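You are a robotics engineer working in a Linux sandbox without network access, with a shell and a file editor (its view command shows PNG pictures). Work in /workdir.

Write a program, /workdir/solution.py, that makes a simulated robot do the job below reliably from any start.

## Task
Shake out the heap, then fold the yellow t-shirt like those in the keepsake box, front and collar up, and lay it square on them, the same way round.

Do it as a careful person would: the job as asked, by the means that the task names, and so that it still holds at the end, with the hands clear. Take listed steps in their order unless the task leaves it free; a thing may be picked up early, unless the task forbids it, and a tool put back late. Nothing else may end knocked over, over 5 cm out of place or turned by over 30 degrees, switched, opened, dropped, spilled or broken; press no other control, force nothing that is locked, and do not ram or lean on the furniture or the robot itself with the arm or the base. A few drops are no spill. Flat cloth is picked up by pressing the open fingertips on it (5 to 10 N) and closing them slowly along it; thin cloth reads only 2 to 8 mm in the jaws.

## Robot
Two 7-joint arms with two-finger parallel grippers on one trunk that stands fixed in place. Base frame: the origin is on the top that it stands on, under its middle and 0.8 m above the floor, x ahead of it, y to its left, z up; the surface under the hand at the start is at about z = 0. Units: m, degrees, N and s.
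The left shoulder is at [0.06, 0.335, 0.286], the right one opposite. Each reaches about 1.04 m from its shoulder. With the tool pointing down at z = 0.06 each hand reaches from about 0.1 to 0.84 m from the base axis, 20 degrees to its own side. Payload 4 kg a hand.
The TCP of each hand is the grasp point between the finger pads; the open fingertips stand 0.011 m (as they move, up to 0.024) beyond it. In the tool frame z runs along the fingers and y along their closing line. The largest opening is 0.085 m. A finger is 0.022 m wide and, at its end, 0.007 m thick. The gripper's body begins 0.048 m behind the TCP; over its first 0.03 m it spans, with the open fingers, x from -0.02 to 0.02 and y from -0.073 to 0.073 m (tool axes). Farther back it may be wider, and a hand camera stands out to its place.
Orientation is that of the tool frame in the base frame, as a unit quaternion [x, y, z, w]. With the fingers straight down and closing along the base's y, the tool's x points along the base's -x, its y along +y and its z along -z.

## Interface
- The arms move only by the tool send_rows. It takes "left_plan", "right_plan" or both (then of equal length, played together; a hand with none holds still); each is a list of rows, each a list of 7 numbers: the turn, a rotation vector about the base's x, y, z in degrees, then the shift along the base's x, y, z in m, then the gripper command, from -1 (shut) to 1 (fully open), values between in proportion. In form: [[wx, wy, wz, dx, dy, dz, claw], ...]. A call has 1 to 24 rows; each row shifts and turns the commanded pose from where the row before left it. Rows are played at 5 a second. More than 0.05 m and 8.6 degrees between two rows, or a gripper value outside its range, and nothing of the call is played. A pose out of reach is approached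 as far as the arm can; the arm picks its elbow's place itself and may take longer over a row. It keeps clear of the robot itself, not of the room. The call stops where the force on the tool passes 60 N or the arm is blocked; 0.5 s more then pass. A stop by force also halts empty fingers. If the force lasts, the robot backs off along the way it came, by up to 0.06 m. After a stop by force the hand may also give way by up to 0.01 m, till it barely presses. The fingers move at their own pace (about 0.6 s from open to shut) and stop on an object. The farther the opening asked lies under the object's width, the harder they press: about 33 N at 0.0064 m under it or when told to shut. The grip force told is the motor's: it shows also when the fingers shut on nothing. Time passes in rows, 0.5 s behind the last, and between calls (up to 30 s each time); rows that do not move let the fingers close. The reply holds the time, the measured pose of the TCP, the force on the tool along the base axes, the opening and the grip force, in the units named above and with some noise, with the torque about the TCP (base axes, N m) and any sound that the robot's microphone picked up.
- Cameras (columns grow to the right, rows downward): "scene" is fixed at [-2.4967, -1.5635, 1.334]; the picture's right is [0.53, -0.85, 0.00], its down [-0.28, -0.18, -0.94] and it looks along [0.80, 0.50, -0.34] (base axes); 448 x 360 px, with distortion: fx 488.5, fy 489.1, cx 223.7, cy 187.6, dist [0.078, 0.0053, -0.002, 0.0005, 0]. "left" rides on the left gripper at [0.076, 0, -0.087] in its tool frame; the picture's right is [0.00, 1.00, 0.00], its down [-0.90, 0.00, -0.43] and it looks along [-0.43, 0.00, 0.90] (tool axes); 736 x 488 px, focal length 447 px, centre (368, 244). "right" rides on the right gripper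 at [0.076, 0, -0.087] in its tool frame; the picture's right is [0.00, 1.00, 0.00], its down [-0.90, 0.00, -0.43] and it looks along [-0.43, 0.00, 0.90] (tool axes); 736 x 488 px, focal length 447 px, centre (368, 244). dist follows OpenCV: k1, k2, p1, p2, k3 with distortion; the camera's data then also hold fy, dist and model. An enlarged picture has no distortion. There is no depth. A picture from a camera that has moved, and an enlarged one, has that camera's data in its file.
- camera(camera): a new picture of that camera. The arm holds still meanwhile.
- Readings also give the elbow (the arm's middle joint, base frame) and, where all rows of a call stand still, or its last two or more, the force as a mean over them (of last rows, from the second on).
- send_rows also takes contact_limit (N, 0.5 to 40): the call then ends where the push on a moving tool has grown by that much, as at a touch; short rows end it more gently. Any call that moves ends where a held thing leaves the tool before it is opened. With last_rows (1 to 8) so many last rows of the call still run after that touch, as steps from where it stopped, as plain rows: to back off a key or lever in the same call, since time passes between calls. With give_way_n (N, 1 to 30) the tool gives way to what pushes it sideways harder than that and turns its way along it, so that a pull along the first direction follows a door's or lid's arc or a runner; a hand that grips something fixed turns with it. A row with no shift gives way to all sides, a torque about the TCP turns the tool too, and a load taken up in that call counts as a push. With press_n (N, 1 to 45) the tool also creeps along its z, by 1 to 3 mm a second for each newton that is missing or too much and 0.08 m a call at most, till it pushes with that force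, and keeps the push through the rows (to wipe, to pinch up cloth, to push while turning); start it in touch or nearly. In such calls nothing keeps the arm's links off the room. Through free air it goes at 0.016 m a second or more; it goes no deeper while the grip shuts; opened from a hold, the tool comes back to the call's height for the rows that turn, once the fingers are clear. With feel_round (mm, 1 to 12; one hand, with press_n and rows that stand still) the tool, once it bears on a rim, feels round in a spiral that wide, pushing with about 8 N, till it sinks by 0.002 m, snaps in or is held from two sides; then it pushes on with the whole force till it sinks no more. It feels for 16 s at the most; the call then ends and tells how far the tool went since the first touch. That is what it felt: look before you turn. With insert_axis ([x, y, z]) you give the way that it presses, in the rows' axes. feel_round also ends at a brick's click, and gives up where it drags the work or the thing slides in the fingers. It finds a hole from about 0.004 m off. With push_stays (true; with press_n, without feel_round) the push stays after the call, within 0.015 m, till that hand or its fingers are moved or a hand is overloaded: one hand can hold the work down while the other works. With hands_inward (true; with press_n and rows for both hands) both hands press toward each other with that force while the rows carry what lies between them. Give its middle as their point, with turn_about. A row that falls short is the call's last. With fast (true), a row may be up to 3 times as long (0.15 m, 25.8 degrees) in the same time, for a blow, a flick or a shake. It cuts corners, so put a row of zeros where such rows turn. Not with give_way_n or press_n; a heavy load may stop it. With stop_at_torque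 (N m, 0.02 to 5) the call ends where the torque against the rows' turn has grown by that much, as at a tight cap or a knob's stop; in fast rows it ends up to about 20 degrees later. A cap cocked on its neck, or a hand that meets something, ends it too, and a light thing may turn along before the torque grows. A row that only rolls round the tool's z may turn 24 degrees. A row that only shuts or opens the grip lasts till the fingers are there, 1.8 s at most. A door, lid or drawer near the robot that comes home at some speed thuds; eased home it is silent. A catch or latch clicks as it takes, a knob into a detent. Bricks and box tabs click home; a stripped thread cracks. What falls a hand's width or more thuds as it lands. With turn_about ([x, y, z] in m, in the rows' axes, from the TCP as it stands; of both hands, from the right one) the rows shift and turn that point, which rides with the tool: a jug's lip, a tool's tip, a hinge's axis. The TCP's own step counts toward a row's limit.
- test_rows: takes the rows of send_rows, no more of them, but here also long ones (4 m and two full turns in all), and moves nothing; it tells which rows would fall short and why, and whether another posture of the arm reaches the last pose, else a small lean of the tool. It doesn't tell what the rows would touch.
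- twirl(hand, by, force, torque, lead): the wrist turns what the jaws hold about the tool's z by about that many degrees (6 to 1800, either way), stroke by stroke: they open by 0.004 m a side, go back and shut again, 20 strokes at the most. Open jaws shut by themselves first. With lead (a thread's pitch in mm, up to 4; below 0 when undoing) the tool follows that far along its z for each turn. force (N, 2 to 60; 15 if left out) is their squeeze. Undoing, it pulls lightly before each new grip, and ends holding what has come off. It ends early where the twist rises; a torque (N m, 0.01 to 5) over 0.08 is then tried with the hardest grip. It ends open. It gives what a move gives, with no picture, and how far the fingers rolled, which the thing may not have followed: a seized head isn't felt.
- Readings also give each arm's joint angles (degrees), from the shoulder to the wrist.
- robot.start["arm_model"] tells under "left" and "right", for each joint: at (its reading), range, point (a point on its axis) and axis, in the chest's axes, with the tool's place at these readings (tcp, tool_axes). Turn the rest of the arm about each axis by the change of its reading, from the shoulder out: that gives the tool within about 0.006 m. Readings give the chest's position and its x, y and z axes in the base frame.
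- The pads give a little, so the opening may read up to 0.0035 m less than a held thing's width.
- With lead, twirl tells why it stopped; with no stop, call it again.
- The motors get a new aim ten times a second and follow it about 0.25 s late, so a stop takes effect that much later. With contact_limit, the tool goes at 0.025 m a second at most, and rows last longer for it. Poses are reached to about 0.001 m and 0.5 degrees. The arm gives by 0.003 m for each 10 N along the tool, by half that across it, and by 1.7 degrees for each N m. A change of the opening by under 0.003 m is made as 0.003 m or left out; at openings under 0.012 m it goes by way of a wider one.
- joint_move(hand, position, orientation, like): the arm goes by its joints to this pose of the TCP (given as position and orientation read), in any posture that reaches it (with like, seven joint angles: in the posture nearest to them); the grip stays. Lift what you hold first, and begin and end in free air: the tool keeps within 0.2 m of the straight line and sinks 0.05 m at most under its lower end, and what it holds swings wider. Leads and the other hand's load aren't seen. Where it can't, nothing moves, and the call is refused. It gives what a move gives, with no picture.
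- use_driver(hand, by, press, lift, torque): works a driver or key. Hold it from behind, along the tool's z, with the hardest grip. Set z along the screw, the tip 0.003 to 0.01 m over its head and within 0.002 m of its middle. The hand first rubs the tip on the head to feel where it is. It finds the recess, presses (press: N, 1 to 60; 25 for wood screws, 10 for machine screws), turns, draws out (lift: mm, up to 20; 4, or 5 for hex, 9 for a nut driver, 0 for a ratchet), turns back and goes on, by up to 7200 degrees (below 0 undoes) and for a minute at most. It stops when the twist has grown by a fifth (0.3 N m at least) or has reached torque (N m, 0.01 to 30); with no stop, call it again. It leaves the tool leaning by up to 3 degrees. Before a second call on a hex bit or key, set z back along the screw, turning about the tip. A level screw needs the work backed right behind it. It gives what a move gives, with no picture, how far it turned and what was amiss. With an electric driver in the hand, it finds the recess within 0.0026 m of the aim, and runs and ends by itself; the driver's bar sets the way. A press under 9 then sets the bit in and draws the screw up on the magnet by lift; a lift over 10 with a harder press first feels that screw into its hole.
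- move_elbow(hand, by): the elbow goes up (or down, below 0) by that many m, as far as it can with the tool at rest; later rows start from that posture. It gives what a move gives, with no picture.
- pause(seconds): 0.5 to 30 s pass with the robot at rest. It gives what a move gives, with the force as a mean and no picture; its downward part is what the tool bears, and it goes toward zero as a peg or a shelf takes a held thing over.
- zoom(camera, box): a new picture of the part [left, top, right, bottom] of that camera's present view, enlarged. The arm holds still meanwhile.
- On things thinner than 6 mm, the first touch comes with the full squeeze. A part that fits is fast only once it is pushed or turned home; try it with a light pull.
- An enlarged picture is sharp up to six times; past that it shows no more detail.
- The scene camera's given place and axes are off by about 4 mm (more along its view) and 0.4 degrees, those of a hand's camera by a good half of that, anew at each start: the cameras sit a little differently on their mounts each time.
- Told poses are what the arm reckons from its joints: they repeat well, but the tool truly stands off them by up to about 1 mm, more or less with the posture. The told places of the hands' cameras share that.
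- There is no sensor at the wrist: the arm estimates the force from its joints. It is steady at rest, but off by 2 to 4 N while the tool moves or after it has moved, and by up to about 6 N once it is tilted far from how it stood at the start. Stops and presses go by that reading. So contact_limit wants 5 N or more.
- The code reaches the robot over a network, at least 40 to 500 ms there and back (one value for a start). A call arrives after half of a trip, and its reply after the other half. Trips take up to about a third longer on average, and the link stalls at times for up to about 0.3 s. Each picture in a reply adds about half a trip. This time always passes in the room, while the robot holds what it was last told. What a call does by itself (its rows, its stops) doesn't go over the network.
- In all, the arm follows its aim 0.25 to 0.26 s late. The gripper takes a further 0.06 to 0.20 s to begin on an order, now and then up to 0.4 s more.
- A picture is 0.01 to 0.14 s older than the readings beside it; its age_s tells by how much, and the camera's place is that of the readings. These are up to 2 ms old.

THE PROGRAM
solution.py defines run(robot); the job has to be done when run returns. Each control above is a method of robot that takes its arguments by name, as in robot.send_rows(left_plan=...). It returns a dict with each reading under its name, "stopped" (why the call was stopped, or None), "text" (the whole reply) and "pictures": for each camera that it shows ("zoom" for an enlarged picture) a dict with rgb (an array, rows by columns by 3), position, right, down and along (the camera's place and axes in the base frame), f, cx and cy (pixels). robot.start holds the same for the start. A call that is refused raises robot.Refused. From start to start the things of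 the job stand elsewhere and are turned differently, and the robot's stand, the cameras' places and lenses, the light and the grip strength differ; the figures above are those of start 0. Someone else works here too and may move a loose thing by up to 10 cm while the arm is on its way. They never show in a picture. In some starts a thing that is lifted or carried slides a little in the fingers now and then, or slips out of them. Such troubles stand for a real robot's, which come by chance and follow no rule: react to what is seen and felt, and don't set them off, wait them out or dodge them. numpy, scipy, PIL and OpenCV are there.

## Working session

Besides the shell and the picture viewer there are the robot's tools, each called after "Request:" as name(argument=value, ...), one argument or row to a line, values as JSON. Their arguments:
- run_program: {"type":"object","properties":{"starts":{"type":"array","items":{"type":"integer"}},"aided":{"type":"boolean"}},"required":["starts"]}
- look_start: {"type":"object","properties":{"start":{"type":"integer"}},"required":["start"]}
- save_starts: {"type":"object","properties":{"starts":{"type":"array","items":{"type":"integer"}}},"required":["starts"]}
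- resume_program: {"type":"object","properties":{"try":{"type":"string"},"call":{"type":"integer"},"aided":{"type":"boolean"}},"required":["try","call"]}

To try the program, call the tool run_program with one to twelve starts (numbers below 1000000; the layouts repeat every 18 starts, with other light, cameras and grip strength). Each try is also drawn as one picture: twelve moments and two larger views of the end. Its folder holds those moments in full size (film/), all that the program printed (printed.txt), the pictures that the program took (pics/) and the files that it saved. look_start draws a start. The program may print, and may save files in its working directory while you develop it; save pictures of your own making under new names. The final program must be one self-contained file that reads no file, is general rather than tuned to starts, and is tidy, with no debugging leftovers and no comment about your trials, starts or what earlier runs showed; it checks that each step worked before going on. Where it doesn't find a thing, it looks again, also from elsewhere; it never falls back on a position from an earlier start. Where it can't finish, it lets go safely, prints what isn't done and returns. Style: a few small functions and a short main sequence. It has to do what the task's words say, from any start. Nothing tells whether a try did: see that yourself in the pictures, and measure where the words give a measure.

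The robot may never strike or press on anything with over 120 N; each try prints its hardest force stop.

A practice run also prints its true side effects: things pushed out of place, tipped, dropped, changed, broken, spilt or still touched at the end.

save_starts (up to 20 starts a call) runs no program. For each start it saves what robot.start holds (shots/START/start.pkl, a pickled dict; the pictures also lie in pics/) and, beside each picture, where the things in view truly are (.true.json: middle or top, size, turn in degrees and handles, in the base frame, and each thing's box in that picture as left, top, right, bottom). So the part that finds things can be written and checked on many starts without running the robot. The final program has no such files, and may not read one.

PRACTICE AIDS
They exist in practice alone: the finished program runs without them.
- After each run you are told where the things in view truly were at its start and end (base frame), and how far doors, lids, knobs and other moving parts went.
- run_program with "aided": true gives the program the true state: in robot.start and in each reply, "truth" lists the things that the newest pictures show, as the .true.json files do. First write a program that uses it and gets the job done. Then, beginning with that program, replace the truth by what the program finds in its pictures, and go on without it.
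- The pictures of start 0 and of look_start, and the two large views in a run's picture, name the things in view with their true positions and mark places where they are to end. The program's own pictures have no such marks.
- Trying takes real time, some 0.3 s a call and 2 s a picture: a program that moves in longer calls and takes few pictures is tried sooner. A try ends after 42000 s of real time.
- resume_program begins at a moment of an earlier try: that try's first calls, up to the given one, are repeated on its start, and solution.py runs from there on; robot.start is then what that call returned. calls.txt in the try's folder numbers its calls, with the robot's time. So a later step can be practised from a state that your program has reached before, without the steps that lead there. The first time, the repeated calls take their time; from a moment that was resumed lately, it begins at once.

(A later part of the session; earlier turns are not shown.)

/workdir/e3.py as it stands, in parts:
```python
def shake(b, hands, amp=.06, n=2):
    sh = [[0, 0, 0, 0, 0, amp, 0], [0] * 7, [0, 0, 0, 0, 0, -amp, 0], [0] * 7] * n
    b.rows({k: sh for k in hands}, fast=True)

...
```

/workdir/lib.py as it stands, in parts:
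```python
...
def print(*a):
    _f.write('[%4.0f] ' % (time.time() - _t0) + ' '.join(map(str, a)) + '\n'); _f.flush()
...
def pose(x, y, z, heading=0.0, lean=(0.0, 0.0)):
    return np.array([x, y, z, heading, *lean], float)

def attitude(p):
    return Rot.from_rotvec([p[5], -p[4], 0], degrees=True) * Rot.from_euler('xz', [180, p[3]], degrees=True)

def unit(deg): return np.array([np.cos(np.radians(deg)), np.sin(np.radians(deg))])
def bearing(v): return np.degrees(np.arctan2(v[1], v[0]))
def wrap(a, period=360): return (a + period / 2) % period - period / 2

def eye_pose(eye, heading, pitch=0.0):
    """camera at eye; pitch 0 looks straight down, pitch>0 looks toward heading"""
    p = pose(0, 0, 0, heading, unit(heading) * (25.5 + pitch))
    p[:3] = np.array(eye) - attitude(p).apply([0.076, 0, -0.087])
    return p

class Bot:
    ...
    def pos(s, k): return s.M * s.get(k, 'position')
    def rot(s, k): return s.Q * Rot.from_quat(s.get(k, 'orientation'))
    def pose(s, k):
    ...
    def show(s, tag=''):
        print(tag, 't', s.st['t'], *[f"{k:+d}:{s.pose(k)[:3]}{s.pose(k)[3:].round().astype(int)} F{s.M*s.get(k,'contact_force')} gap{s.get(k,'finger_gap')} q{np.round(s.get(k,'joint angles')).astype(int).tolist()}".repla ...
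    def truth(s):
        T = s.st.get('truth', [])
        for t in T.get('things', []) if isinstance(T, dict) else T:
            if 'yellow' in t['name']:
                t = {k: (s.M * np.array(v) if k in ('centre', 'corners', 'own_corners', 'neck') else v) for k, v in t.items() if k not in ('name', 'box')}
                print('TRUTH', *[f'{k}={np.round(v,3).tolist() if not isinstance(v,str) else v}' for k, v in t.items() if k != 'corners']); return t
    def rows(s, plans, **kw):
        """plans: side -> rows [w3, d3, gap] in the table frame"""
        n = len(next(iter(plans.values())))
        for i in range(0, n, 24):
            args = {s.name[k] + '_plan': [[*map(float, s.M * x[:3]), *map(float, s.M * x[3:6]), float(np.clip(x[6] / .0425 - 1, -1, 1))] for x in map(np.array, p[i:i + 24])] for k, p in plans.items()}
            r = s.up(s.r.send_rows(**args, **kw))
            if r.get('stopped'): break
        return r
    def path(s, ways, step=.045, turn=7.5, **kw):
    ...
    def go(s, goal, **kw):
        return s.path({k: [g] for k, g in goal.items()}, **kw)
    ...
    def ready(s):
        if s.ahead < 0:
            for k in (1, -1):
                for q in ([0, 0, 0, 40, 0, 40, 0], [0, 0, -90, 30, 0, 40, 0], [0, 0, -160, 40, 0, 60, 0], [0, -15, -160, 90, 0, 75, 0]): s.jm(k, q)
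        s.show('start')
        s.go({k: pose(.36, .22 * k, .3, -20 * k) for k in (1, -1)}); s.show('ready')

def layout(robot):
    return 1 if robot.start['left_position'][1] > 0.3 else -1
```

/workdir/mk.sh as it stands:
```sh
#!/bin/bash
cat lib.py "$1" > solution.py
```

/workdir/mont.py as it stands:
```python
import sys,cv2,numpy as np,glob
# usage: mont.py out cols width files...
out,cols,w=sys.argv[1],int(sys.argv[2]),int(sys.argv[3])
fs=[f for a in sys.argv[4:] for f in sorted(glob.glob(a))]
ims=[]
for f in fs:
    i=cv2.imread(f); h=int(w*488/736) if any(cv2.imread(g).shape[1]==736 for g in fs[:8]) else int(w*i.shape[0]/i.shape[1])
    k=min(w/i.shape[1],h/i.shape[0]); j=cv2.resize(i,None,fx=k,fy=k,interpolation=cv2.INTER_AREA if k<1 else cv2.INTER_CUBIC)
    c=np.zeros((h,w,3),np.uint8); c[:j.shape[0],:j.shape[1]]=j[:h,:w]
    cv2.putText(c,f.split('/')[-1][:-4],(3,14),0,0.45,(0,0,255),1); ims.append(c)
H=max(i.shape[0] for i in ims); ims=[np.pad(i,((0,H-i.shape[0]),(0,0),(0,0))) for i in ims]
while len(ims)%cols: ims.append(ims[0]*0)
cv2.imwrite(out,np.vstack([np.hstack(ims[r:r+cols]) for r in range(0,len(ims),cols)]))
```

View /workdir/my/a.png

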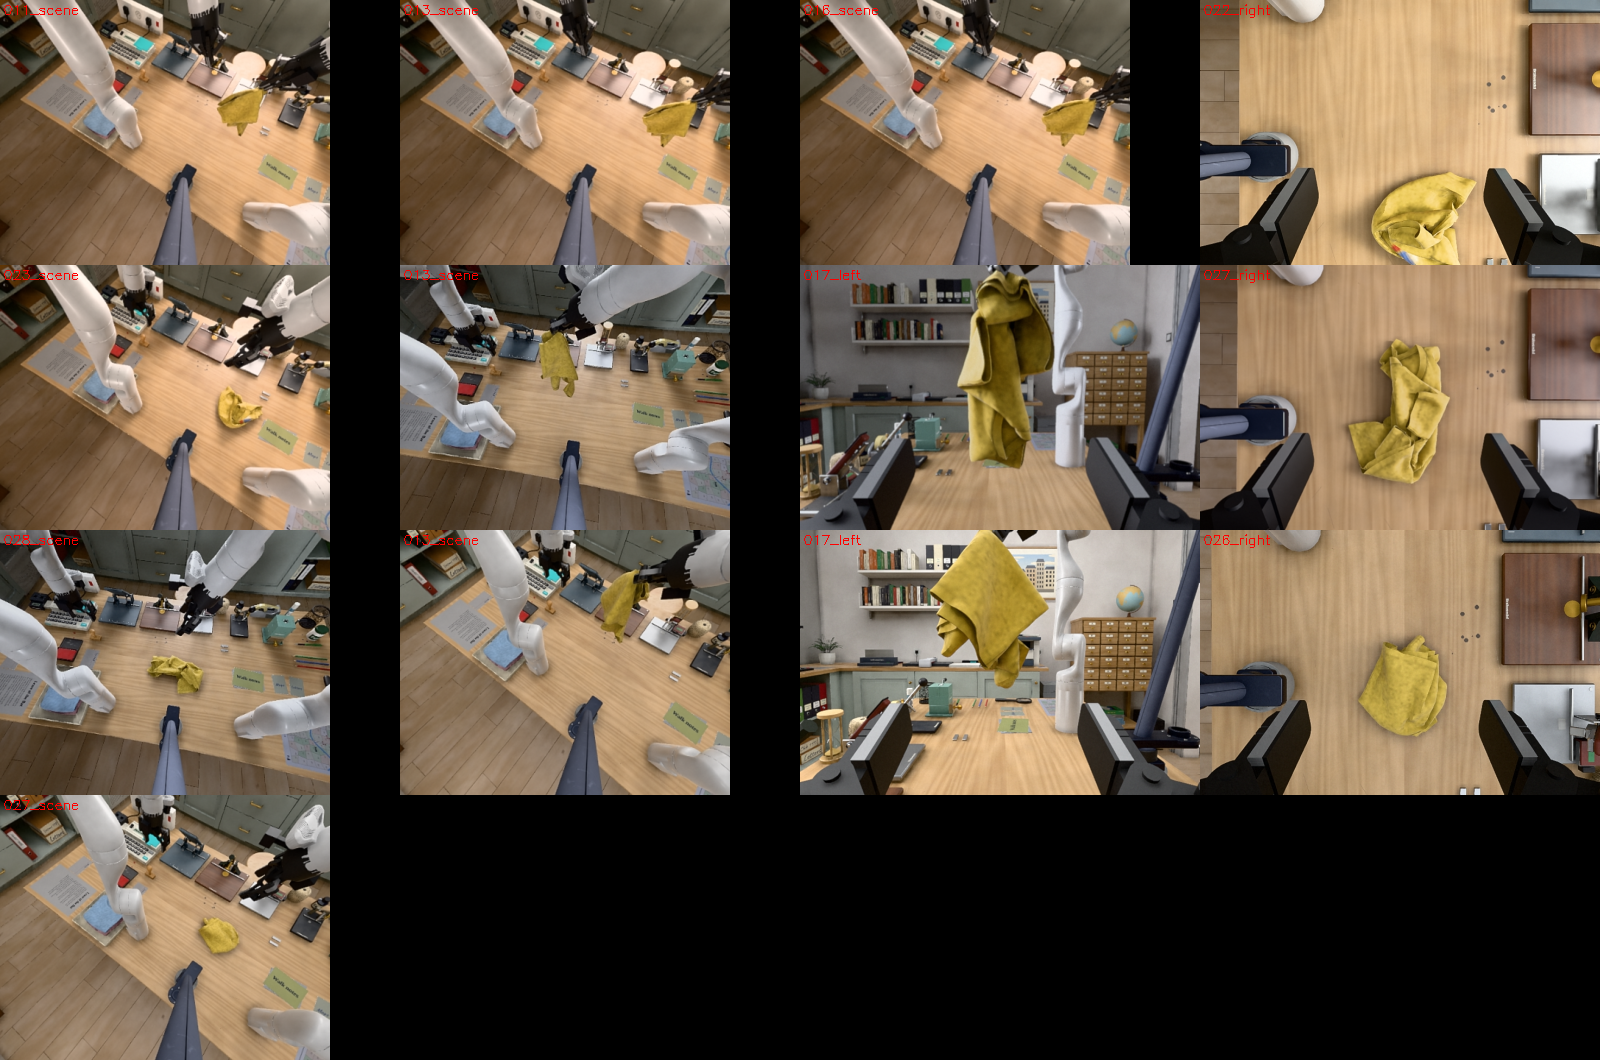

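```bash
cd /workdir; python3 - <<'E'
import cv2,numpy as np,glob
for f in ['runs/003_start8/pics/003_right.png','runs/006_start8/pics/017_left.png','runs/006_start9/pics/017_left.png','runs/006_start13/pics/022_right.png','runs/006_start8/pics/027_right.png','runs/004_start8/pics/002_right.png']:
    i=cv2.imread(f); h=cv2.cvtColor(cv2.GaussianBlur(i,(0,0),1),cv2.COLOR_BGR2HSV_FULL).reshape(-1,3).astype(float)
    h=h[(h[:,1]>60)&(h[:,2]>40)]; H=h[:,0]*360/256
    print(f[5:]); 
    for lo in range(20,64,4):
        m=(H>=lo)&(H<lo+4)
        if m.sum()>200: print('  ',lo,m.sum(),np.percentile(h[m,1],[5,50,95]).round(),end=';')
    print()
E
```

```text
003_start8/pics/003_right.png
   20 694 [ 61.  67. 139.];   24 8059 [ 62.  73. 100.];   28 209477 [ 92. 101. 118.];   32 14343 [ 75. 118. 190.];   36 2302 [115. 174. 199.];   40 14867 [109. 136. 174.];   44 26865 [141. 152. 195.];
006_start8/pics/017_left.png
   20 1741 [ 64. 106. 209.];   24 2488 [ 61.  89. 197.];   28 18304 [ 66.  93. 138.];   32 59004 [ 87.  99. 158.];   36 3495 [ 66. 123. 255.];   40 10958 [ 76. 229. 255.];   44 29923 [ 77. 201. 245.];   48 279 [ 62.  73. 138.];
006_start9/pics/017_left.png
   20 1720 [ 69. 133. 183.];   24 646 [ 63.  94. 158.];   28 8749 [ 65.  85. 123.];   32 78635 [ 77. 103. 159.];   36 6063 [ 63. 106. 194.];   40 7186 [ 71. 168. 250.];   44 30430 [139. 178. 213.];   60 943 [69. 83. 86.];
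006_start13/pics/022_right.png
   20 14541 [ 63.  89. 114.];   24 746 [ 69. 126. 196.];   28 7697 [ 63.  78. 210.];   32 228307 [ 84. 104. 116.];   36 7265 [ 66. 109. 190.];   40 3074 [ 86. 134. 197.];   44 19314 [116. 157. 201.];
006_start8/pics/027_right.png
   20 1865 [ 61.  72. 202.];   24 14068 [ 63.  76. 103.];   28 201715 [ 87. 101. 113.];   32 9607 [ 99. 108. 174.];   36 1160 [101. 128. 186.];   40 8591 [112. 138. 202.];   44 20501 [145. 167. 215.];
004_start8/pics/002_right.png
   24 5878 [63. 69. 75.];   28 160385 [ 77.  98. 112.];   32 11756 [ 98. 117. 167.];   36 4283 [ 78. 121. 181.];   40 48006 [107. 136. 175.];   44 78593 [143. 154. 177.];
```

Request:
run_program(
  starts=[8,9,15,1,3,5],
  aided=true,
)

```text
start 8: the program ran to its end; ended at 61 s after 30 calls; force stops 0; side effects: none; picture: runs/007_start8/film.png
truly, at the start (base frame, m): small yellow t-shirt middle [0.123, 0.156, 0.023], its own corners (two of the hem, then the upper outer ends) [[0.211, 0.179, 0.002], [0.138, 0.235, 0.015], [0.063, 0.241, 0.011], [0.163, 0.056, 0.001]], the middle of its top edge [0.014, 0.184, 0.015], 24% lying open; label printer print key middle [0.484, 0.597, 0.029], slid to -0.0 (shut 0.0, open 0.003); label printer z key middle [0.484, 0.65, 0.029], slid to -0.0 (shut 0.0, open 0.003); label printer y key middle [0.484, 0.673, 0.029], slid to -0.0 (shut 0.0, open 0.003); label printer r key middle [0.511, 0.628, 0.029], slid to -0.0 (shut 0.0, open 0.003); label printer q key middle [0.511, 0.65, 0.029], slid to -0.0 (shut 0.0, open 0.003); label printer x key middle [0.484, 0.695, 0.029], slid to -0.0 (shut 0.0, open 0.003); label printer p key middle [0.511, 0.673, 0.029], slid to -0.0 (shut 0.0, open 0.003); label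 printer i key middle [0.538, 0.628, 0.029], slid to -0.0 (shut 0.0, open 0.003); label printer o key middle [0.511, 0.695, 0.029], slid to -0.0 (shut 0.0, open 0.003); label printer w key middle [0.484, 0.718, 0.029], slid to -0.0 (shut 0.0, open 0.003); label printer delete key middle [0.538, 0.597, 0.029], slid to -0.0 (shut 0.0, open 0.003); rubber stamp middle [0.42, 0.51, 0.039], turned 90.0 degrees; label printer h key middle [0.538, 0.65, 0.029], slid to -0.0 (shut 0.0, open 0.003); label printer g key middle [0.538, 0.673, 0.029], slid to -0.0 (shut 0.0, open 0.003); label printer n key middle [0.511, 0.718, 0.029], slid to -0.0 (shut 0.0, open 0.003)
truly, at the end (base frame, m): small yellow t-shirt middle [0.356, 0.054, 0.008], its own corners (two of the hem, then the upper outer ends) [[0.403, 0.261, 0.002], [0.252, 0.078, 0.007], [0.394, -0.168, 0.005], [0.224, 0.192, 0.004]], the middle of its top edge [0.267, -0.041, 0.002], 57% lying open; rubber stamp middle [0.42, 0.51, 0.039], turned 90.0 degrees; loan card middle [0.28, 0.5, 0.001], turned -180.0 degrees; label printer print key middle [0.484, 0.597, 0.029], slid to -0.0 (shut 0.0, open 0.003); ink pad middle [0.32, 0.63, 0.008], turned -90.0 degrees; label printer delete key middle [0.538, 0.597, 0.029], slid to -0.0 (shut 0.0, open 0.003); hole punch lever middle [0.688, 0.42, 0.114], turned to -0.0 degrees (shut 0.0, open 48.0); folded blue t-shirt middle [0.079, 0.526, 0.034], turned -89.0 degrees; tape lid middle [0.605, 0.634, 0.053], turned to -0.0 degrees (shut 0.0, open 105.0); hole punch middle [0.648, 0.42, 0.034], turned -90.0 degrees; folded pink t-shirt middle [0.075, 0.519, 0.014], turned -91.0 degrees; keepsake box middle [0.078, 0.52, 0.012], turned -90.0 degrees; label printer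 middle [0.557, 0.732, 0.025], turned -90.0 degrees; embossing press lever middle [0.676, 0.16, 0.118], turned to -0.0 degrees (shut 0.0, open 48.0)
truly, parts that move: label printer print key slides from 0 (shut) to 3 (open) mm: -0 at the start, -0 to -0 on the way, -0 at the end; label printer z key slides from 0 (shut) to 3 (open) mm: -0 at the start, -0 to -0 on the way, -0 at the end; label printer y key slides from 0 (shut) to 3 (open) mm: -0 at the start, -0 to -0 on the way, -0 at the end; label printer r key slides from 0 (shut) to 3 (open) mm: -0 at the start, -0 to -0 on the way, -0 at the end; label printer q key slides from 0 (shut) to 3 (open) mm: -0 at the start, -0 to -0 on the way, -0 at the end; label printer x key slides from 0 (shut) to 3 (open) mm: -0 at the start, -0 to -0 on the way, -0 at the end; label printer p key slides from 0 (shut) to 3 (open) mm: -0 at the start, -0 to -0 on the way, -0 at the end; label printer i key slides from 0 (shut) to 3 (open) mm: -0 at the start, -0 to -0 on the way, -0 at the end

start 9: the program ran to its end; ended at 57 s after 30 calls; force stops 0; side effects: none; picture: runs/007_start9/film.png
truly, at the start (base frame, m): small yellow t-shirt middle [0.079, 0.144, 0.023], its own corners (two of the hem, then the upper outer ends) [[0.162, 0.183, 0.002], [0.08, 0.224, 0.015], [0.006, 0.217, 0.011], [0.136, 0.052, 0.001]], the middle of its top edge [-0.033, 0.153, 0.015], 24% lying open; label printer print key middle [0.434, 0.597, 0.029], slid to -0.0 (shut 0.0, open 0.003); label printer z key middle [0.434, 0.651, 0.029], slid to -0.0 (shut 0.0, open 0.003); label printer r key middle [0.461, 0.628, 0.029], slid to -0.0 (shut 0.0, open 0.003); label printer q key middle [0.461,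 0.651, 0.029], slid to -0.0 (shut 0.0, open 0.003); label printer y key middle [0.434, 0.673, 0.029], slid to -0.0 (shut 0.0, open 0.003); label printer p key middle [0.461, 0.673, 0.029], slid to -0.0 (shut 0.0, open 0.003); label printer i key middle [0.488, 0.628, 0.029], slid to -0.0 (shut 0.0, open 0.003); label printer delete key middle [0.488, 0.597, 0.029], slid to -0.0 (shut 0.0, open 0.003); label printer h key middle [0.488, 0.651, 0.029], slid to -0.0 (shut 0.0, open 0.003); label printer x key middle [0.434, 0.696, 0.029], slid to -0.0 (shut 0.0, open 0.003); label printer g key middle [0.488, 0.673, 0.029], slid to -0.0 (shut 0.0, open 0.003); label printer o key middle [0.461, 0.696, 0.029], slid to -0.0 (shut 0.0, open 0.003); tape lid middle [0.555, 0.634, 0.053], turned to -0.0 degrees (shut 0.0, open 105.0); label printer w key middle [0.434, 0.718, 0.029], slid to -0.0 (shut 0.0, open 0.003); label printer f key middle [0.488, 0.696, 0.029], slid to -0.0 (shut 0.0, open 0.003)
truly, at the end (base frame, m): small yellow t-shirt middle [0.347, 0.045, 0.008], its own corners (two of the hem, then the upper outer ends) [[0.414, 0.264, 0.003], [0.238, 0.067, 0.007], [0.401, -0.187, 0.002], [0.208, 0.178, 0.001]], the middle of its top edge [0.258, -0.056, 0.002], 56% lying open; rubber stamp middle [0.37, 0.51, 0.039], turned 90.0 degrees; label printer print key middle [0.434, 0.597, 0.029], slid to -0.0 (shut 0.0, open 0.003); loan card middle [0.23, 0.5, 0.001], turned -180.0 degrees; label printer delete key middle [0.488, 0.597, 0.029], slid to -0.0 (shut 0.0, open 0.003); hole punch lever middle [0.638, 0.42, 0.114], turned to -0.0 degrees (shut 0.0, open 48.0); ink pad middle [0.27, 0.63, 0.008], turned -90.0 degrees; tape lid middle [0.555, 0.634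, 0.053], turned to -0.0 degrees (shut 0.0, open 105.0); hole punch middle [0.597, 0.42, 0.034], turned -90.0 degrees; label printer middle [0.507, 0.733, 0.025], turned -90.0 degrees; folded blue t-shirt middle [0.029, 0.526, 0.034], turned -89.0 degrees; embossing press lever middle [0.626, 0.16, 0.118], turned to -0.0 degrees (shut 0.0, open 48.0); folded pink t-shirt middle [0.024, 0.519, 0.014], turned -91.0 degrees; keepsake box middle [0.028, 0.52, 0.012], turned -90.0 degrees; label printer switch middle [0.554, 0.8, 0.056], turned to 0.0 degrees (shut 0.0, open 24.0); embossing press middle [0.597, 0.16, 0.036], turned -90.0 degrees
truly, parts that move: label printer print key slides from 0 (shut) to 3 (open) mm: -0 at the start, -0 to -0 on the way, -0 at the end; label printer z key slides from 0 (shut) to 3 (open) mm: -0 at the start, -0 to -0 on the way, -0 at the end; label printer r key slides from 0 (shut) to 3 (open) mm: -0 at the start, -0 to -0 on the way, -0 at the end; label printer q key slides from 0 (shut) to 3 (open) mm: -0 at the start, -0 to -0 on the way, -0 at the end; label printer y key slides from 0 (shut) to 3 (open) mm: -0 at the start, -0 to -0 on the way, -0 at the end; label printer p key slides from 0 (shut) to 3 (open) mm: -0 at the start, -0 to -0 on the way, -0 at the end; label printer i key slides from 0 (shut) to 3 (open) mm: -0 at the start, -0 to -0 on the way, -0 at the end; label printer delete key slides from 0 (shut) to 3 (open) mm: -0 at the start, -0 to -0 on the way, -0 at the end

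start 15: the program ran to its end; ended at 97 s after 37 calls; force stops 0; side effects: none; picture: runs/007_start15/film.png
truly, at the start (base frame, m): small yellow t-shirt middle [0.042, -0.176, 0.023], its own corners (two of the hem, then the upper outer ends) [[-0.04, -0.215, 0.002], [0.041, -0.256, 0.015], [0.116, -0.249, 0.011], [-0.016, -0.085, 0.001]], the middle of its top edge [0.154, -0.184, 0.015], 24% lying open; folded blue t-shirt middle [0.021, -0.526, 0.034], turned 91.0 degrees; folded pink t-shirt middle [0.025, -0.519, 0.014], turned 89.0 degrees
truly, at the end (base frame, m): small yellow t-shirt middle [-0.349, -0.06, 0.007], its own corners (two of the hem, then the upper outer ends) [[-0.381, -0.268, 0.002], [-0.248, -0.103, 0.006], [-0.385, 0.165, 0.014], [-0.21, -0.197, 0.001]], the middle of its top edge [-0.254, 0.039, 0.002], 57% lying open; rubber stamp middle [-0.32, -0.51, 0.039], turned -90.0 degrees; hole punch lever middle [-0.588, -0.42, 0.114], turned to -0.0 degrees (shut 0.0, open 48.0); label printer print key middle [-0.384, -0.597, 0.029], slid to -0.0 (shut 0.0, open 0.003); label printer delete key middle [-0.438, -0.597, 0.029], slid to -0.0 (shut 0.0, open 0.003); label printer r key middle [-0.411, -0.628, 0.029], slid to -0.0 (shut 0.0, open 0.003); label printer i key middle [-0.438, -0.628, 0.029], slid to -0.0 (shut 0.0, open 0.003); label printer z key middle [-0.384, -0.65, 0.029], slid to -0.0 (shut 0.0, open 0.003); label printer q key middle [-0.411, -0.65, 0.029], slid to -0.0 (shut 0.0, open 0.003); hole punch middle [-0.548, -0.42, 0.034], turned 90.0 degrees; tape lid middle [-0.505, -0.634, 0.053], turned to -0.0 degrees (shut 0.0, open 105.0); label printer h key middle [-0.438, -0.65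, 0.029], slid to -0.0 (shut 0.0, open 0.003); loan card middle [-0.18, -0.5, 0.001], turned 0.0 degrees; label printer y key middle [-0.384, -0.673, 0.029], slid to -0.0 (shut 0.0, open 0.003); label printer p key middle [-0.411, -0.673, 0.029], slid to -0.0 (shut 0.0, open 0.003); label printer g key middle [-0.438, -0.673, 0.029], slid to -0.0 (shut 0.0, open 0.003)
truly, parts that move: embossing press lever turns from 0 (shut) to 48 (open) degrees: -0 at the start, -0 to -0 on the way, -0 at the end; hole punch lever turns from 0 (shut) to 48 (open) degrees: -0 at the start, -0 to -0 on the way, -0 at the end; booklet stapler lever turns from 0 (shut) to 48 (open) degrees: -0 at the start, -0 to -0 on the way, -0 at the end; label printer delete key slides from 0 (shut) to 3 (open) mm: -0 at the start, -0 to -0 on the way, -0 at the end; label printer print key slides from 0 (shut) to 3 (open) mm: -0 at the start, -0 to -0 on the way, -0 at the end; tape lid turns from 0 (shut) to 105 (open) degrees: -0 at the start, -0 to -0 on the way, -0 at the end; label printer i key slides from 0 (shut) to 3 (open) mm: -0 at the start, -0 to -0 on the way, -0 at the end; label printer r key slides from 0 (shut) to 3 (open) mm: -0 at the start, -0 to -0 on the way, -0 at the end

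start 1: the program ran to its end; ended at 96 s after 37 calls; force stops 0; side effects: none; picture: runs/007_start1/film.png
truly, at the start (base frame, m): small yellow t-shirt middle [0.011, -0.164, 0.023], its own corners (two of the hem, then the upper outer ends) [[-0.065, -0.214, 0.002], [0.021, -0.244, 0.015], [0.094, -0.226, 0.011], [-0.058, -0.082, 0.001]], the middle of its top edge [0.123, -0.157, 0.015], 24% lying open
truly, at the end (base frame, m): small yellow t-shirt middle [-0.357, -0.047, 0.008], its own corners (two of the hem, then the upper outer ends) [[-0.404, -0.264, 0.003], [-0.246, -0.069, 0.011], [-0.405, 0.182, 0.014], [-0.213, -0.175, 0.001]], the middle of its top edge [-0.272, 0.056, 0.002], 55% lying open; rubber stamp middle [-0.32, -0.51, 0.039], turned -90.0 degrees; hole punch lever middle [-0.588, -0.42, 0.114], turned to -0.0 degrees (shut 0.0, open 48.0); label printer print key middle [-0.384, -0.597, 0.029], slid to -0.0 (shut 0.0, open 0.003); label printer delete key middle [-0.438, -0.597, 0.029], slid to -0.0 (shut 0.0, open 0.003); label printer r key middle [-0.411, -0.628, 0.029], slid to -0.0 (shut 0.0, open 0.003); label printer i key middle [-0.438, -0.628, 0.029], slid to -0.0 (shut 0.0, open 0.003); label printer z key middle [-0.384, -0.65, 0.029], slid to -0.0 (shut 0.0, open 0.003); label printer q key middle [-0.411, -0.65, 0.029], slid to -0.0 (shut 0.0, open 0.003); hole punch middle [-0.548, -0.42, 0.034], turned 90.0 degrees; tape lid middle [-0.506, -0.634, 0.053], turned to -0.0 degrees (shut 0.0, open 105.0); label printer h key middle [-0.438, -0.65, 0.029], slid to -0.0 (shut 0.0, open 0.003); loan card middle [-0.18, -0.5, 0.001], turned 0.0 degrees; label printer y key middle [-0.384,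 -0.673, 0.029], slid to -0.0 (shut 0.0, open 0.003); label printer p key middle [-0.411, -0.673, 0.029], slid to -0.0 (shut 0.0, open 0.003); label printer g key middle [-0.438, -0.673, 0.029], slid to -0.0 (shut 0.0, open 0.003)
truly, parts that move: embossing press lever turns from 0 (shut) to 48 (open) degrees: -0 at the start, -0 to -0 on the way, -0 at the end; hole punch lever turns from 0 (shut) to 48 (open) degrees: -0 at the start, -0 to -0 on the way, -0 at the end; booklet stapler lever turns from 0 (shut) to 48 (open) degrees: -0 at the start, -0 to -0 on the way, -0 at the end; eyelet press lever turns from 0 (shut) to 48 (open) degrees: -0 at the start, -0 to -0 on the way, -0 at the end; shavings drawer slides from 0 (shut) to 52 (open) mm: 0 at the start, 0 to 0 on the way, 0 at the end; sharpener crank turns from 0 (shut) to 360 (open) degrees: 0 at the start, 0 to 0 on the way, 0 at the end; label printer print key slides from 0 (shut) to 3 (open) mm: -0 at the start, -0 to -0 on the way, -0 at the end; tape lid turns from 0 (shut) to 105 (open) degrees: -0 at the start, -0 to -0 on the way, -0 at the end

start 3: the program ran to its end; ended at 100 s after 37 calls; force stops 0; side effects: none; picture: runs/007_start3/film.png
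truly, at the start (base frame, m): small yellow t-shirt middle [-0.009, -0.164, 0.023], its own corners (two of the hem, then the upper outer ends) [[-0.083, -0.218, 0.002], [0.005, -0.244, 0.015], [0.077, -0.223, 0.011], [-0.081, -0.085, 0.001]], the middle of its top edge [0.103, -0.153, 0.015], 24% lying open
truly, at the end (base frame, m): small yellow t-shirt middle [-0.363, -0.037, 0.007], its own corners (two of the hem, then the upper outer ends) [[-0.395, -0.272, 0.002], [-0.253, -0.064, 0.007], [-0.417, 0.197, 0.007], [-0.206, -0.144, 0.005]], the middle of its top edge [-0.294, 0.078, 0.002], 57% lying open; rubber stamp middle [-0.32, -0.51, 0.039], turned -90.0 degrees; label printer print key middle [-0.384, -0.597, 0.029], slid to -0.0 (shut 0.0, open 0.003); hole punch lever middle [-0.588, -0.42, 0.114], turned to -0.0 degrees (shut 0.0, open 48.0); label printer delete key middle [-0.438, -0.597, 0.029], slid to -0.0 (shut 0.0, open 0.003); label printer r key middle [-0.411, -0.628, 0.029], slid to -0.0 (shut 0.0, open 0.003); label printer i key middle [-0.438, -0.628, 0.029], slid to -0.0 (shut 0.0, open 0.003); label printer z key middle [-0.384, -0.65, 0.029], slid to -0.0 (shut 0.0, open 0.003); label printer q key middle [-0.411, -0.65, 0.029], slid to -0.0 (shut 0.0, open 0.003); hole punch middle [-0.548, -0.42, 0.034], turned 90.0 degrees; tape lid middle [-0.506, -0.634, 0.053], turned to -0.0 degrees (shut 0.0, open 105.0); label printer h key middle [-0.438, -0.65, 0.029], slid to -0.0 (shut 0.0, open 0.003); loan card middle [-0.18, -0.5, 0.001], turned 0.0 degrees; label printer y key middle [-0.384, -0.673, 0.029], slid to -0.0 (shut 0.0, open 0.003); label printer p key middle [-0.411, -0.673, 0.029], slid to -0.0 (shut 0.0, open 0.003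); label printer g key middle [-0.438, -0.673, 0.029], slid to -0.0 (shut 0.0, open 0.003)
truly, parts that move: embossing press lever turns from 0 (shut) to 48 (open) degrees: -0 at the start, -0 to -0 on the way, -0 at the end; hole punch lever turns from 0 (shut) to 48 (open) degrees: -0 at the start, -0 to -0 on the way, -0 at the end; booklet stapler lever turns from 0 (shut) to 48 (open) degrees: -0 at the start, -0 to -0 on the way, -0 at the end; eyelet press lever turns from 0 (shut) to 48 (open) degrees: -0 at the start, -0 to -0 on the way, -0 at the end; staple tray slides from 0 (shut) to 48 (open) mm: 0 at the start, 0 to 0 on the way, 0 at the end; shavings drawer slides from 0 (shut) to 52 (open) mm: 0 at the start, 0 to 0 on the way, 0 at the end; sharpener crank turns from 0 (shut) to 360 (open) degrees: 0 at the start, 0 to 0 on the way, 0 at the end; tape lid turns from 0 (shut) to 105 (open) degrees: -0 at the start, -0 to -0 on the way, -0 at the end

start 5: the program ran to its end; ended at 58 s after 30 calls; force stops 0; side effects: none; picture: runs/007_start5/film.png
truly, at the start (base frame, m): small yellow t-shirt middle [0.103, 0.176, 0.023], its own corners (two of the hem, then the upper outer ends) [[0.186, 0.213, 0.002], [0.105, 0.256, 0.015], [0.03, 0.251, 0.011], [0.157, 0.083, 0.001]], the middle of its top edge [-0.009, 0.187, 0.015], 24% lying open; rubber stamp middle [0.42, 0.51, 0.039], turned 90.0 degrees; label printer print key middle [0.484, 0.597, 0.029], slid to -0.0 (shut 0.0, open 0.003); loan card middle [0.28, 0.5, 0.001], turned -180.0 degrees; label printer delete key middle [0.538, 0.597, 0.029], slid to -0.0 (shut 0.0, open 0.003); label printer r key middle [0.511, 0.628, 0.029], slid to -0.0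 (shut 0.0, open 0.003); label printer z key middle [0.484, 0.651, 0.029], slid to -0.0 (shut 0.0, open 0.003); booklet stapler lever middle [0.67, -0.08, 0.102], turned to -0.0 degrees (shut 0.0, open 48.0); embossing press lever middle [0.676, 0.16, 0.118], turned to -0.0 degrees (shut 0.0, open 48.0); label printer i key middle [0.538, 0.628, 0.029], slid to -0.0 (shut 0.0, open 0.003); label printer q key middle [0.511, 0.651, 0.029], slid to -0.0 (shut 0.0, open 0.003); label printer y key middle [0.484, 0.673, 0.029], slid to -0.0 (shut 0.0, open 0.003); ink pad middle [0.32, 0.63, 0.008], turned -90.0 degrees; hole punch lever middle [0.688, 0.42, 0.114], turned to -0.0 degrees (shut 0.0, open 48.0); label printer h key middle [0.538, 0.651, 0.029], slid to -0.0 (shut 0.0, open 0.003); label printer p key middle [0.511, 0.673, 0.029], slid to -0.0 (shut 0.0, open 0.003)
truly, at the end (base frame, m): small yellow t-shirt middle [0.348, 0.05, 0.008], its own corners (two of the hem, then the upper outer ends) [[0.39, 0.261, 0.002], [0.242, 0.079, 0.011], [0.388, -0.176, 0.021], [0.208, 0.183, 0.001]], the middle of its top edge [0.259, -0.051, 0.002], 56% lying open; rubber stamp middle [0.42, 0.51, 0.039], turned 90.0 degrees; loan card middle [0.28, 0.5, 0.001], turned -180.0 degrees; label printer print key middle [0.484, 0.597, 0.029], slid to -0.0 (shut 0.0, open 0.003); ink pad middle [0.32, 0.63, 0.008], turned -90.0 degrees; label printer r key middle [0.511, 0.628, 0.029], slid to -0.0 (shut 0.0, open 0.003); label printer z key middle [0.484, 0.651, 0.029], slid to -0.0 (shut 0.0, open 0.003); label printer q key middle [0.511, 0.651, 0.029], slid to -0.0 (shut 0.0, open 0.003); label printer y key middle [0.484, 0.673, 0.029], slid to -0.0 (shut 0.0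, open 0.003); label printer p key middle [0.511, 0.673, 0.029], slid to -0.0 (shut 0.0, open 0.003); label printer x key middle [0.484, 0.696, 0.029], slid to -0.0 (shut 0.0, open 0.003); hole punch lever middle [0.688, 0.42, 0.114], turned to -0.0 degrees (shut 0.0, open 48.0); folded blue t-shirt middle [0.079, 0.526, 0.034], turned -89.0 degrees; label printer o key middle [0.511, 0.696, 0.029], slid to -0.0 (shut 0.0, open 0.003); tape lid middle [0.605, 0.634, 0.053], turned to -0.0 degrees (shut 0.0, open 105.0); label printer w key middle [0.484, 0.718, 0.029], slid to -0.0 (shut 0.0, open 0.003)
truly, parts that move: label printer print key slides from 0 (shut) to 3 (open) mm: -0 at the start, -0 to -0 on the way, -0 at the end; label printer delete key slides from 0 (shut) to 3 (open) mm: -0 at the start, -0 to -0 on the way, -0 at the end; label printer r key slides from 0 (shut) to 3 (open) mm: -0 at the start, -0 to -0 on the way, -0 at the end; label printer z key slides from 0 (shut) to 3 (open) mm: -0 at the start, -0 to -0 on the way, -0 at the end; booklet stapler lever turns from 0 (shut) to 48 (open) degrees: -0 at the start, -0 to -0 on the way, -0 at the end; embossing press lever turns from 0 (shut) to 48 (open) degrees: -0 at the start, -0 to -0 on the way, -0 at the end; label printer i key slides from 0 (shut) to 3 (open) mm: -0 at the start, -0 to -0 on the way, -0 at the end; label printer q key slides from 0 (shut) to 3 (open) mm: -0 at the start, -0 to -0 on the way, -0 at the end
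```

```bash
cd /workdir; head -5 my/load.txt | cut -c1-14 | tr '\n' ' '; for s in 8 9 15 1 3 5; do tail -1 runs/007_start$s/log.txt | cut -c1-7; grep -E "tip \[|STOP|REFUS" runs/007_start$s/log.txt | cut -c1-100; done; grep -v -E "lows|start|ready" runs/007_start15/log.txt | sed -e 's/F\[[^]]*\] //g' -e 's/centre=.*own_corners=//' | cut -c1-200; python3 mont.py my/a.png 3 520 $(for s in 8 9 15 1 3 5; do ls runs/007_start$s/pics/*.png | tail -1; done)
```

```text
0.03 0.02 0.00 0.17 0.05 0.01 0.10 0.04 0.01 0.06 0.04 0.00 0.04 0.03 0.00 [ 965] 
[ 473] tip [ 0.318 -0.072  0.279] length 0.2955035333335777
[ 787] tip [0.286 0.073 0.243] length 0.39857928163312195
[ 934] 
[ 438] tip [ 0.325 -0.064  0.297] length 0.27582887298367553
[ 756] tip [0.284 0.061 0.236] length 0.40526705605314867
[ 969] 
[ 428] tip [ 0.319 -0.072  0.302] length 0.2753678371887253
[ 718] tip [0.298 0.07  0.24 ] length 0.40315995799784665
[ 943] 
[ 456] tip [ 0.319 -0.062  0.306] length 0.2688697358610282
[ 766] tip [0.268 0.058 0.233] length 0.4091050622153763
[ 991] 
[ 487] tip [ 0.295 -0.063  0.304] length 0.27059385797458824
[ 842] tip [0.274 0.064 0.244] length 0.3983241275073152
[ 917] 
[ 381] tip [ 0.313 -0.076  0.293] length 0.28366824703221977
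[ 748] tip [0.271 0.059 0.225] length 0.4181525030649096
[  34] TRUTH [[0.04, 0.215, 0.002], [-0.041, 0.256, 0.015], [-0.116, 0.249, 0.011], [0.016, 0.085, 0.001]] lies_open=0.24 neck=[-0.154, 0.184, 0.015]
[  89] down t 48.8 +1:[0.012 0.175 0.028][-65 -8 15] gap0.0516 q[-43, -38, -145, 140, -34, 30, 44] -1:[ 0.45 -0.192 0.25 ][89 1 90] gap0.0853 q[50, -80, -109, 86, 23, 59, -111]
[ 202] shut t 51.8 +1:[0.012 0.174 0.035][-65 -8 16] gap0.0096 q[-42, -37, -143, 140, -33, 32, 43] -1:[ 0.45 -0.192 0.25 ][89 1 90] gap0.0853 q[50, -80, -109, 86, 23, 59, -111]
[ 318] lifted t 55.8 +1:[0.301 0.031 0.556][-75 16 -58] gap0.0092 q[17, 2, -152, 91, 58, 68, -75] -1:[ 0.45 -0.191 0.25 ][90 0 90] gap0.0853 q[50, -80, -109, 86, 23, 59, -111]
[ 375] shaken t 58.5 +1:[0.301 0.032 0.556][-75 16 -58] gap0.0092 q[24, 2, -146, 91, 58, 69, -76] -1:[ 0.45 -0.192 0.25 ][90 0 90] gap0.0853 q[50, -80, -109, 86, 23, 59, -111]
[ 428] watched t 60.9 +1:[0.301 0.032 0.556][-75 16 -58] gap0.0092 q[24, 2, -146, 91, 58, 69, -76] -1:[ 0.32 -0.19  0.249][90 0 90] gap0.0853 q[64, -78, -107, 111, 24, 48, -117]
[ 428] TRUTH [[0.333, 0.056, 0.425], [0.274, -0.034, 0.396], [0.331, -0.066, 0.298], [0.364, 0.033, 0.421]] lies_open=0.14 neck=[0.302, -0.004, 0.384]
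[ 428] tip [ 0.319 -0.072  0.302] length 0.2753678371887253
[ 465] at tip t 62.8 +1:[0.301 0.032 0.474][-75 16 -58] gap0.0092 q[25, 1, -144, 105, 64, 60, -89] -1:[ 0.319 -0.076 0.228][90 0 90] gap0.0853 q[50, -86, -104, 117, 26, 28, -122]
[ 526] gripped t 65.8 +1:[0.301 0.032 0.474][-75 16 -58] gap0.0092 q[25, 1, -144, 105, 64, 60, -89] -1:[ 0.319 -0.076 0.228][90 0 90] gap0.0027 q[50, -86, -104, 117, 26, 28, -122]
[ 529] TRUTH [[0.333, 0.056, 0.343], [0.273, -0.033, 0.314], [0.32, -0.063, 0.222], [0.363, 0.033, 0.339]] lies_open=0.13 neck=[0.302, -0.003, 0.303]
[ 594] level t 68.6 +1:[0.3  0.111 0.421][-60  0 -50] gap0.0092 q[27, -10, -147, 96, 46, 75, -67] -1:[ 0.3  -0.051 0.42 ][60 0 50] gap0.0027 q[43, -17, -111, 96, 34, 61, -51]
[ 674] swapped t 72.8 +1:[0.45 0.25 0.249][-90  0 -90] gap0.0853 q[40, -65, -145, 81, 52, 84, -132] -1:[0.3  0.031 0.641][75 15 58] gap0.0027 q[43, -7, -104, 71, 36, 64, -48]
[ 718] watched t 75.0 +1:[0.319 0.25 0.251][-89  1 -90] gap0.0853 q[52, -57, -145, 107, 51, 78, -147] -1:[0.3  0.03 0.641][75 15 58] gap0.0027 q[43, -7, -104, 71, 36, 64, -48]
[ 718] TRUTH [[0.28, 0.062, 0.221], [0.24, 0.085, 0.376], [0.303, 0.039, 0.629], [0.352, 0.003, 0.236]] lies_open=0.12 neck=[0.266, 0.06, 0.45]
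[ 718] tip [0.298 0.07  0.24 ] length 0.40315995799784665
[ 760] at tip t 77.7 +1:[0.299 0.075 0.228][-90 -1 -90] gap0.0853 q[39, -65, -131, 120, 68, 50, -161] -1:[0.3  0.03 0.621][75 15 58] gap0.0027 q[47, -5, -103, 75, 40, 62, -52]
[ 860] gripped t 84.0 +1:[0.298 0.074 0.228][-90 -1 -90] gap0.0036 q[39, -65, -131, 121, 68, 50, -162] -1:[0.3  0.03 0.621][75 15 58] gap0.0027 q[47, -5, -103, 75, 40, 62, -52]
[ 863] TRUTH [[0.296, 0.063, 0.196], [0.238, 0.081, 0.356], [0.303, 0.038, 0.61], [0.353, 0.006, 0.216]] lies_open=0.12 neck=[0.266, 0.058, 0.431]
[ 902] level t 87.0 +1:[0.3 0.22 0.42][-60  0 -50] gap0.0036 q[46, -13, -142, 93, 41, 86, -75] -1:[ 0.3  -0.16  0.419][60 0 50] gap0.0027 q[58, -17, -114, 95, 35, 74, -63]
[ 904] TRUTH [[0.283, 0.228, 0.393], [0.281, 0.082, 0.227], [0.298, -0.154, 0.407], [0.314, 0.197, 0.186]] lies_open=0.23 neck=[0.301, -0.039, 0.236]
[ 946] laid t 91.0 +1:[0.38 0.221 0.051][-60  0 -50] gap0.0036 q[32, -56, -151, 104, 38, 43, -105] -1:[ 0.38 -0.161 0.05 ][60 0 50] gap0.0027 q[34, -61, -137, 106, 26, 31, -89]
[ 969]  t 97.2 +1:[0.361 0.45 0.251][0 0 0] gap0.0853 q[36, -23, -148, 91, -13, 69, -1] -1:[ 0.281 -0.05  0.409][90 0 25] gap0.0853 q[16, -13, -126, 83, 10, 74, -55]
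[ 969] TRUTH [[0.381, 0.268, 0.002], [0.248, 0.103, 0.006], [0.385, -0.165, 0.014], [0.21, 0.197, 0.001]] lies_open=0.57 neck=[0.254, -0.039, 0.002]
```

View /workdir/my/a.png

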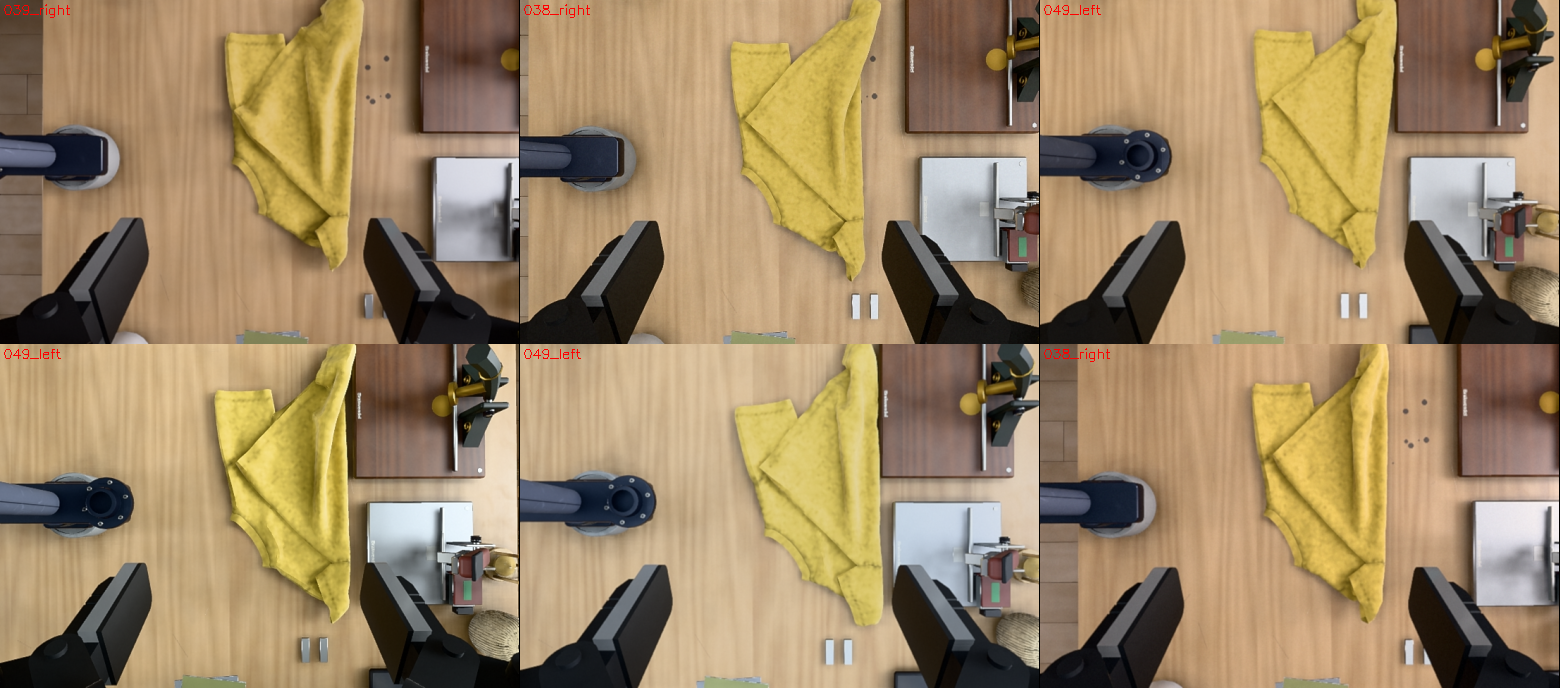

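```bash
cd /workdir
cat >> lib.py <<'E'

GX, GY, RES = (-.2, .6), (-.4, .8), .002
def topview(pic, z=.003):
    X, Y = np.meshgrid(np.arange(*GX, RES), np.arange(*GY, RES))
    uv = project(pic, np.dstack([X, Y, np.full_like(X, z)])).astype(np.float32)
    return cv2.remap(pic['rgb'], uv[..., 0], uv[..., 1], cv2.INTER_LINEAR)

def outline(pic, z=.003):
    cs, _ = cv2.findContours(yellow(pic['rgb']), cv2.RETR_EXTERNAL, cv2.CHAIN_APPROX_NONE)
    c = max(cs, key=cv2.contourArea)[:, 0].astype(float); d = rays(pic, c[:, 0], c[:, 1])
    return (pic['position'] + d * ((z - pic['position'][2]) / d[:, 2])[:, None])[:, :2]

def survey(b, X=.26):
    b.gap = {1: .085, -1: .085}
    up = {k: np.r_[b.pos(k)[:2], max(b.pos(k)[2], .12), b.pose(k)[3:]] for k in (1, -1)}
    b.path({-1: [up[-1], eye_pose([X, .03, .62], 90)], 1: [up[1], pose(.36, .42, .25, 0)]})
    pic = b.pic(-1); b.n = getattr(b, 'n', 0) + 1; b.show('survey'); b.truth()
    cv2.imwrite('top%d_%d.png' % (int(b.st['t']), b.n), topview(pic)[50:400, 75:375, ::-1])
    return pic

def jaw_heading(b, k, at, closing, prefer=None):
    ref = bearing(at[:2] - b.base[k]) if prefer is None else prefer
    return ref + wrap(bearing(closing) + 90 - ref, 180)

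def shut(b, hands, n=4):
    b.rows({k: [[0, 0, 0, 0, 0, .0006 * (-1) ** i, 0] for i in range(n)] for k in hands})
    for k in hands: b.gap[k] = 0

def release(b, hands, gap=.025, back=.07):
    plans = {}
    for k in hands:
        z = b.rot(k).apply([0, 0, 1]); b.gap[k] = gap
        plans[k] = [[0, 0, 0, *(-z * d), gap] for d in (.001, .001, .001, .01, .02, back - .033)]
    b.rows(plans)
E
cat > e5.py <<'E'
X0, Y0 = .30, .03

def holder(b, k, z): return fit(b, k, pose(X0, Y0, z, -75 * k, unit(-75 * k) * 60))
def watch(b, k, z, dx): return pose(X0 + dx, Y0 + .22 * k, z, -90 * k, (0, -90 * k))

def regrasp(b, k):
    b.gap[k] = .085
    pics = []
    for dx in (.15, .02):
        b.go({k: watch(b, k, .25, dx)}); pics.append(b.pic(k))
    b.truth()
    tip = lowest_tip(pics, b.pos(-k)); print('tip', tip, 'length', np.linalg.norm(tip - b.pos(-k)))
    hp = b.pose(-k) + [0, 0, .22 - tip[2], 0, 0, 0]
    g = fit(b, k, pose(tip[0], tip[1] + .004 * k, .22 + .008, -90 * k, (0, -90 * k)))
    back = g.copy(); back[:3] -= .12 * attitude(g).apply([0, 0, 1])
    b.path({k: [back, g], -k: [hp, hp]}); b.show('at tip')
    shut(b, [k], 5); b.show('gripped')
    return np.linalg.norm(b.pos(1) - b.pos(-1))

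def level(b, L, z=.42, x=X0, lean=50, head=None):
    return {k: fit(b, k, pose(x, Y0 + k * L / 2, z, head[k] if head else -60 * k, unit(-90 * k) * lean)) for k in (1, -1)}

def lay(b, lv, drop, xend, endlean=0):
    way = [(xend - drop + .02, drop + .03, 0), (xend - drop * .55, drop * .6, 0), (xend - .03, .06, endlean), (xend, .035, endlean)]
    b.path({k: [fit(b, k, np.r_[x, p[1], z, p[3], p[4] * 0 - l, p[5]]) for x, z, l in way] for k, p in lv.items()}, step=.035); b.show('laid')
    release(b, [1, -1])

def run(robot):
    b = Bot(robot, layout(robot)); b.ready(); t = b.truth()
    variant = int(round(robot.start['left_position'][2] * 1e4)) % 2
    XE = .385 if b.ahead < 0 else .43
    c = t['centre'][:2] + [.055, 0]
    p = fit(b, 1, pose(*c, .03, bearing(c - b.base[1])))
    b.go({-1: watch(b, -1, .25, .15), 1: p + [.03, 0, .12, 0, 0, 0]})
    quick_pinch(b, {1: p}, .05, -.006, 3)
    b.path({1: [p + [.04, 0, .15, 0, 0, 0], holder(b, 1, .56)]}); b.show('lifted')
    shake(b, [1], .09)
    L = regrasp(b, -1)
    b.go(level(b, L * .6)); b.gap[1] = .085
    b.path({1: [b.pose(1) + [0, .002, 0, 0, 0, 0], b.pose(1) + [0, .004, 0, 0, 0, 0], b.pose(1) + [0, .006, 0, 0, 0, 0], watch(b, 1, .25, .15)], -1: [b.pose(-1)] * 3 + [holder(b, -1, .64)]}); b.show('swapped')
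    L = regrasp(b, 1)
    lv = level(b, L - .012, .36, .26); b.go(lv); b.show('level')
    lay(b, lv, .2, XE - .04)
    P = outline(survey(b)); ctr = P.mean(0)
    D = np.linalg.norm(P[:, None] - P[None], axis=2); i, j = np.unravel_index(D.argmax(), D.shape)
    m = np.argmax(D[i] + D[j]); far, near = (i, j) if D[m, i] > D[m, j] else (j, i)
    pair = sorted([P[m], P[far]], key=lambda q: -q[1]); print('pair', pair, 'variant', variant)
    goal = {}
    for k, q in zip((1, -1), pair):
        loc = P[np.linalg.norm(P - q, axis=1) < .04].mean(0); u = (loc - q) / np.linalg.norm(loc - q)
        at = q + u * .014
        goal[k] = fit(b, k, pose(*at, .03, jaw_heading(b, k, at, [-u[1], u[0]], -70 * k)))
    b.go({k: g + [0, 0, .12, 0, 0, 0] for k, g in goal.items()})
    quick_pinch(b, goal, .04, .0005, 3)
    L = np.linalg.norm(b.pos(1) - b.pos(-1))
    lv = level(b, L, .42, .28, 35, {1: -90, -1: 90})
    b.path({k: [goal[k] + [0, 0, .1, 0, 0, 0], lv[k]] for k in lv}); shake(b, lv, .08); b.show('sleeves'); b.pic(1); b.pic(-1); b.truth()
    lay(b, lv, .25, XE - .04, 20)
    survey(b); t = b.truth()
    h = sorted(t['own_corners'][:2, :2], key=lambda q: -q[1]); along = t['neck'][:2] - np.mean(h, 0); along /= np.linalg.norm(along)
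    across = (h[0] - h[1]) / np.linalg.norm(h[0] - h[1])
    goal = {}
    for k, q in zip((1, -1), h):
        at = q + along * (.006 if variant else .014) - across * k * .012
        goal[k] = fit(b, k, pose(*at, .03, jaw_heading(b, k, at, along, -90 * k), (0, -15 * k)))
    b.go({k: g + [0.02, 0, .12, 0, 0, 0] for k, g in goal.items()})
    quick_pinch(b, goal, .04, .0005, 3); b.pic(1)
    L = np.linalg.norm(b.pos(1) - b.pos(-1))
    lv = level(b, L + .005, .42, .27, 25, {1: -90, -1: 90})
    b.path({k: [goal[k] + [0.03, 0, .1, 0, 0, 0], lv[k]] for k in lv}); shake(b, lv, .08); b.show('hem'); b.pic(1); b.pic(-1); b.truth()
    lay(b, lv, .27, XE, 20)
    survey(b)
E
./mk.sh e5.py
```

```text
(no output)
```

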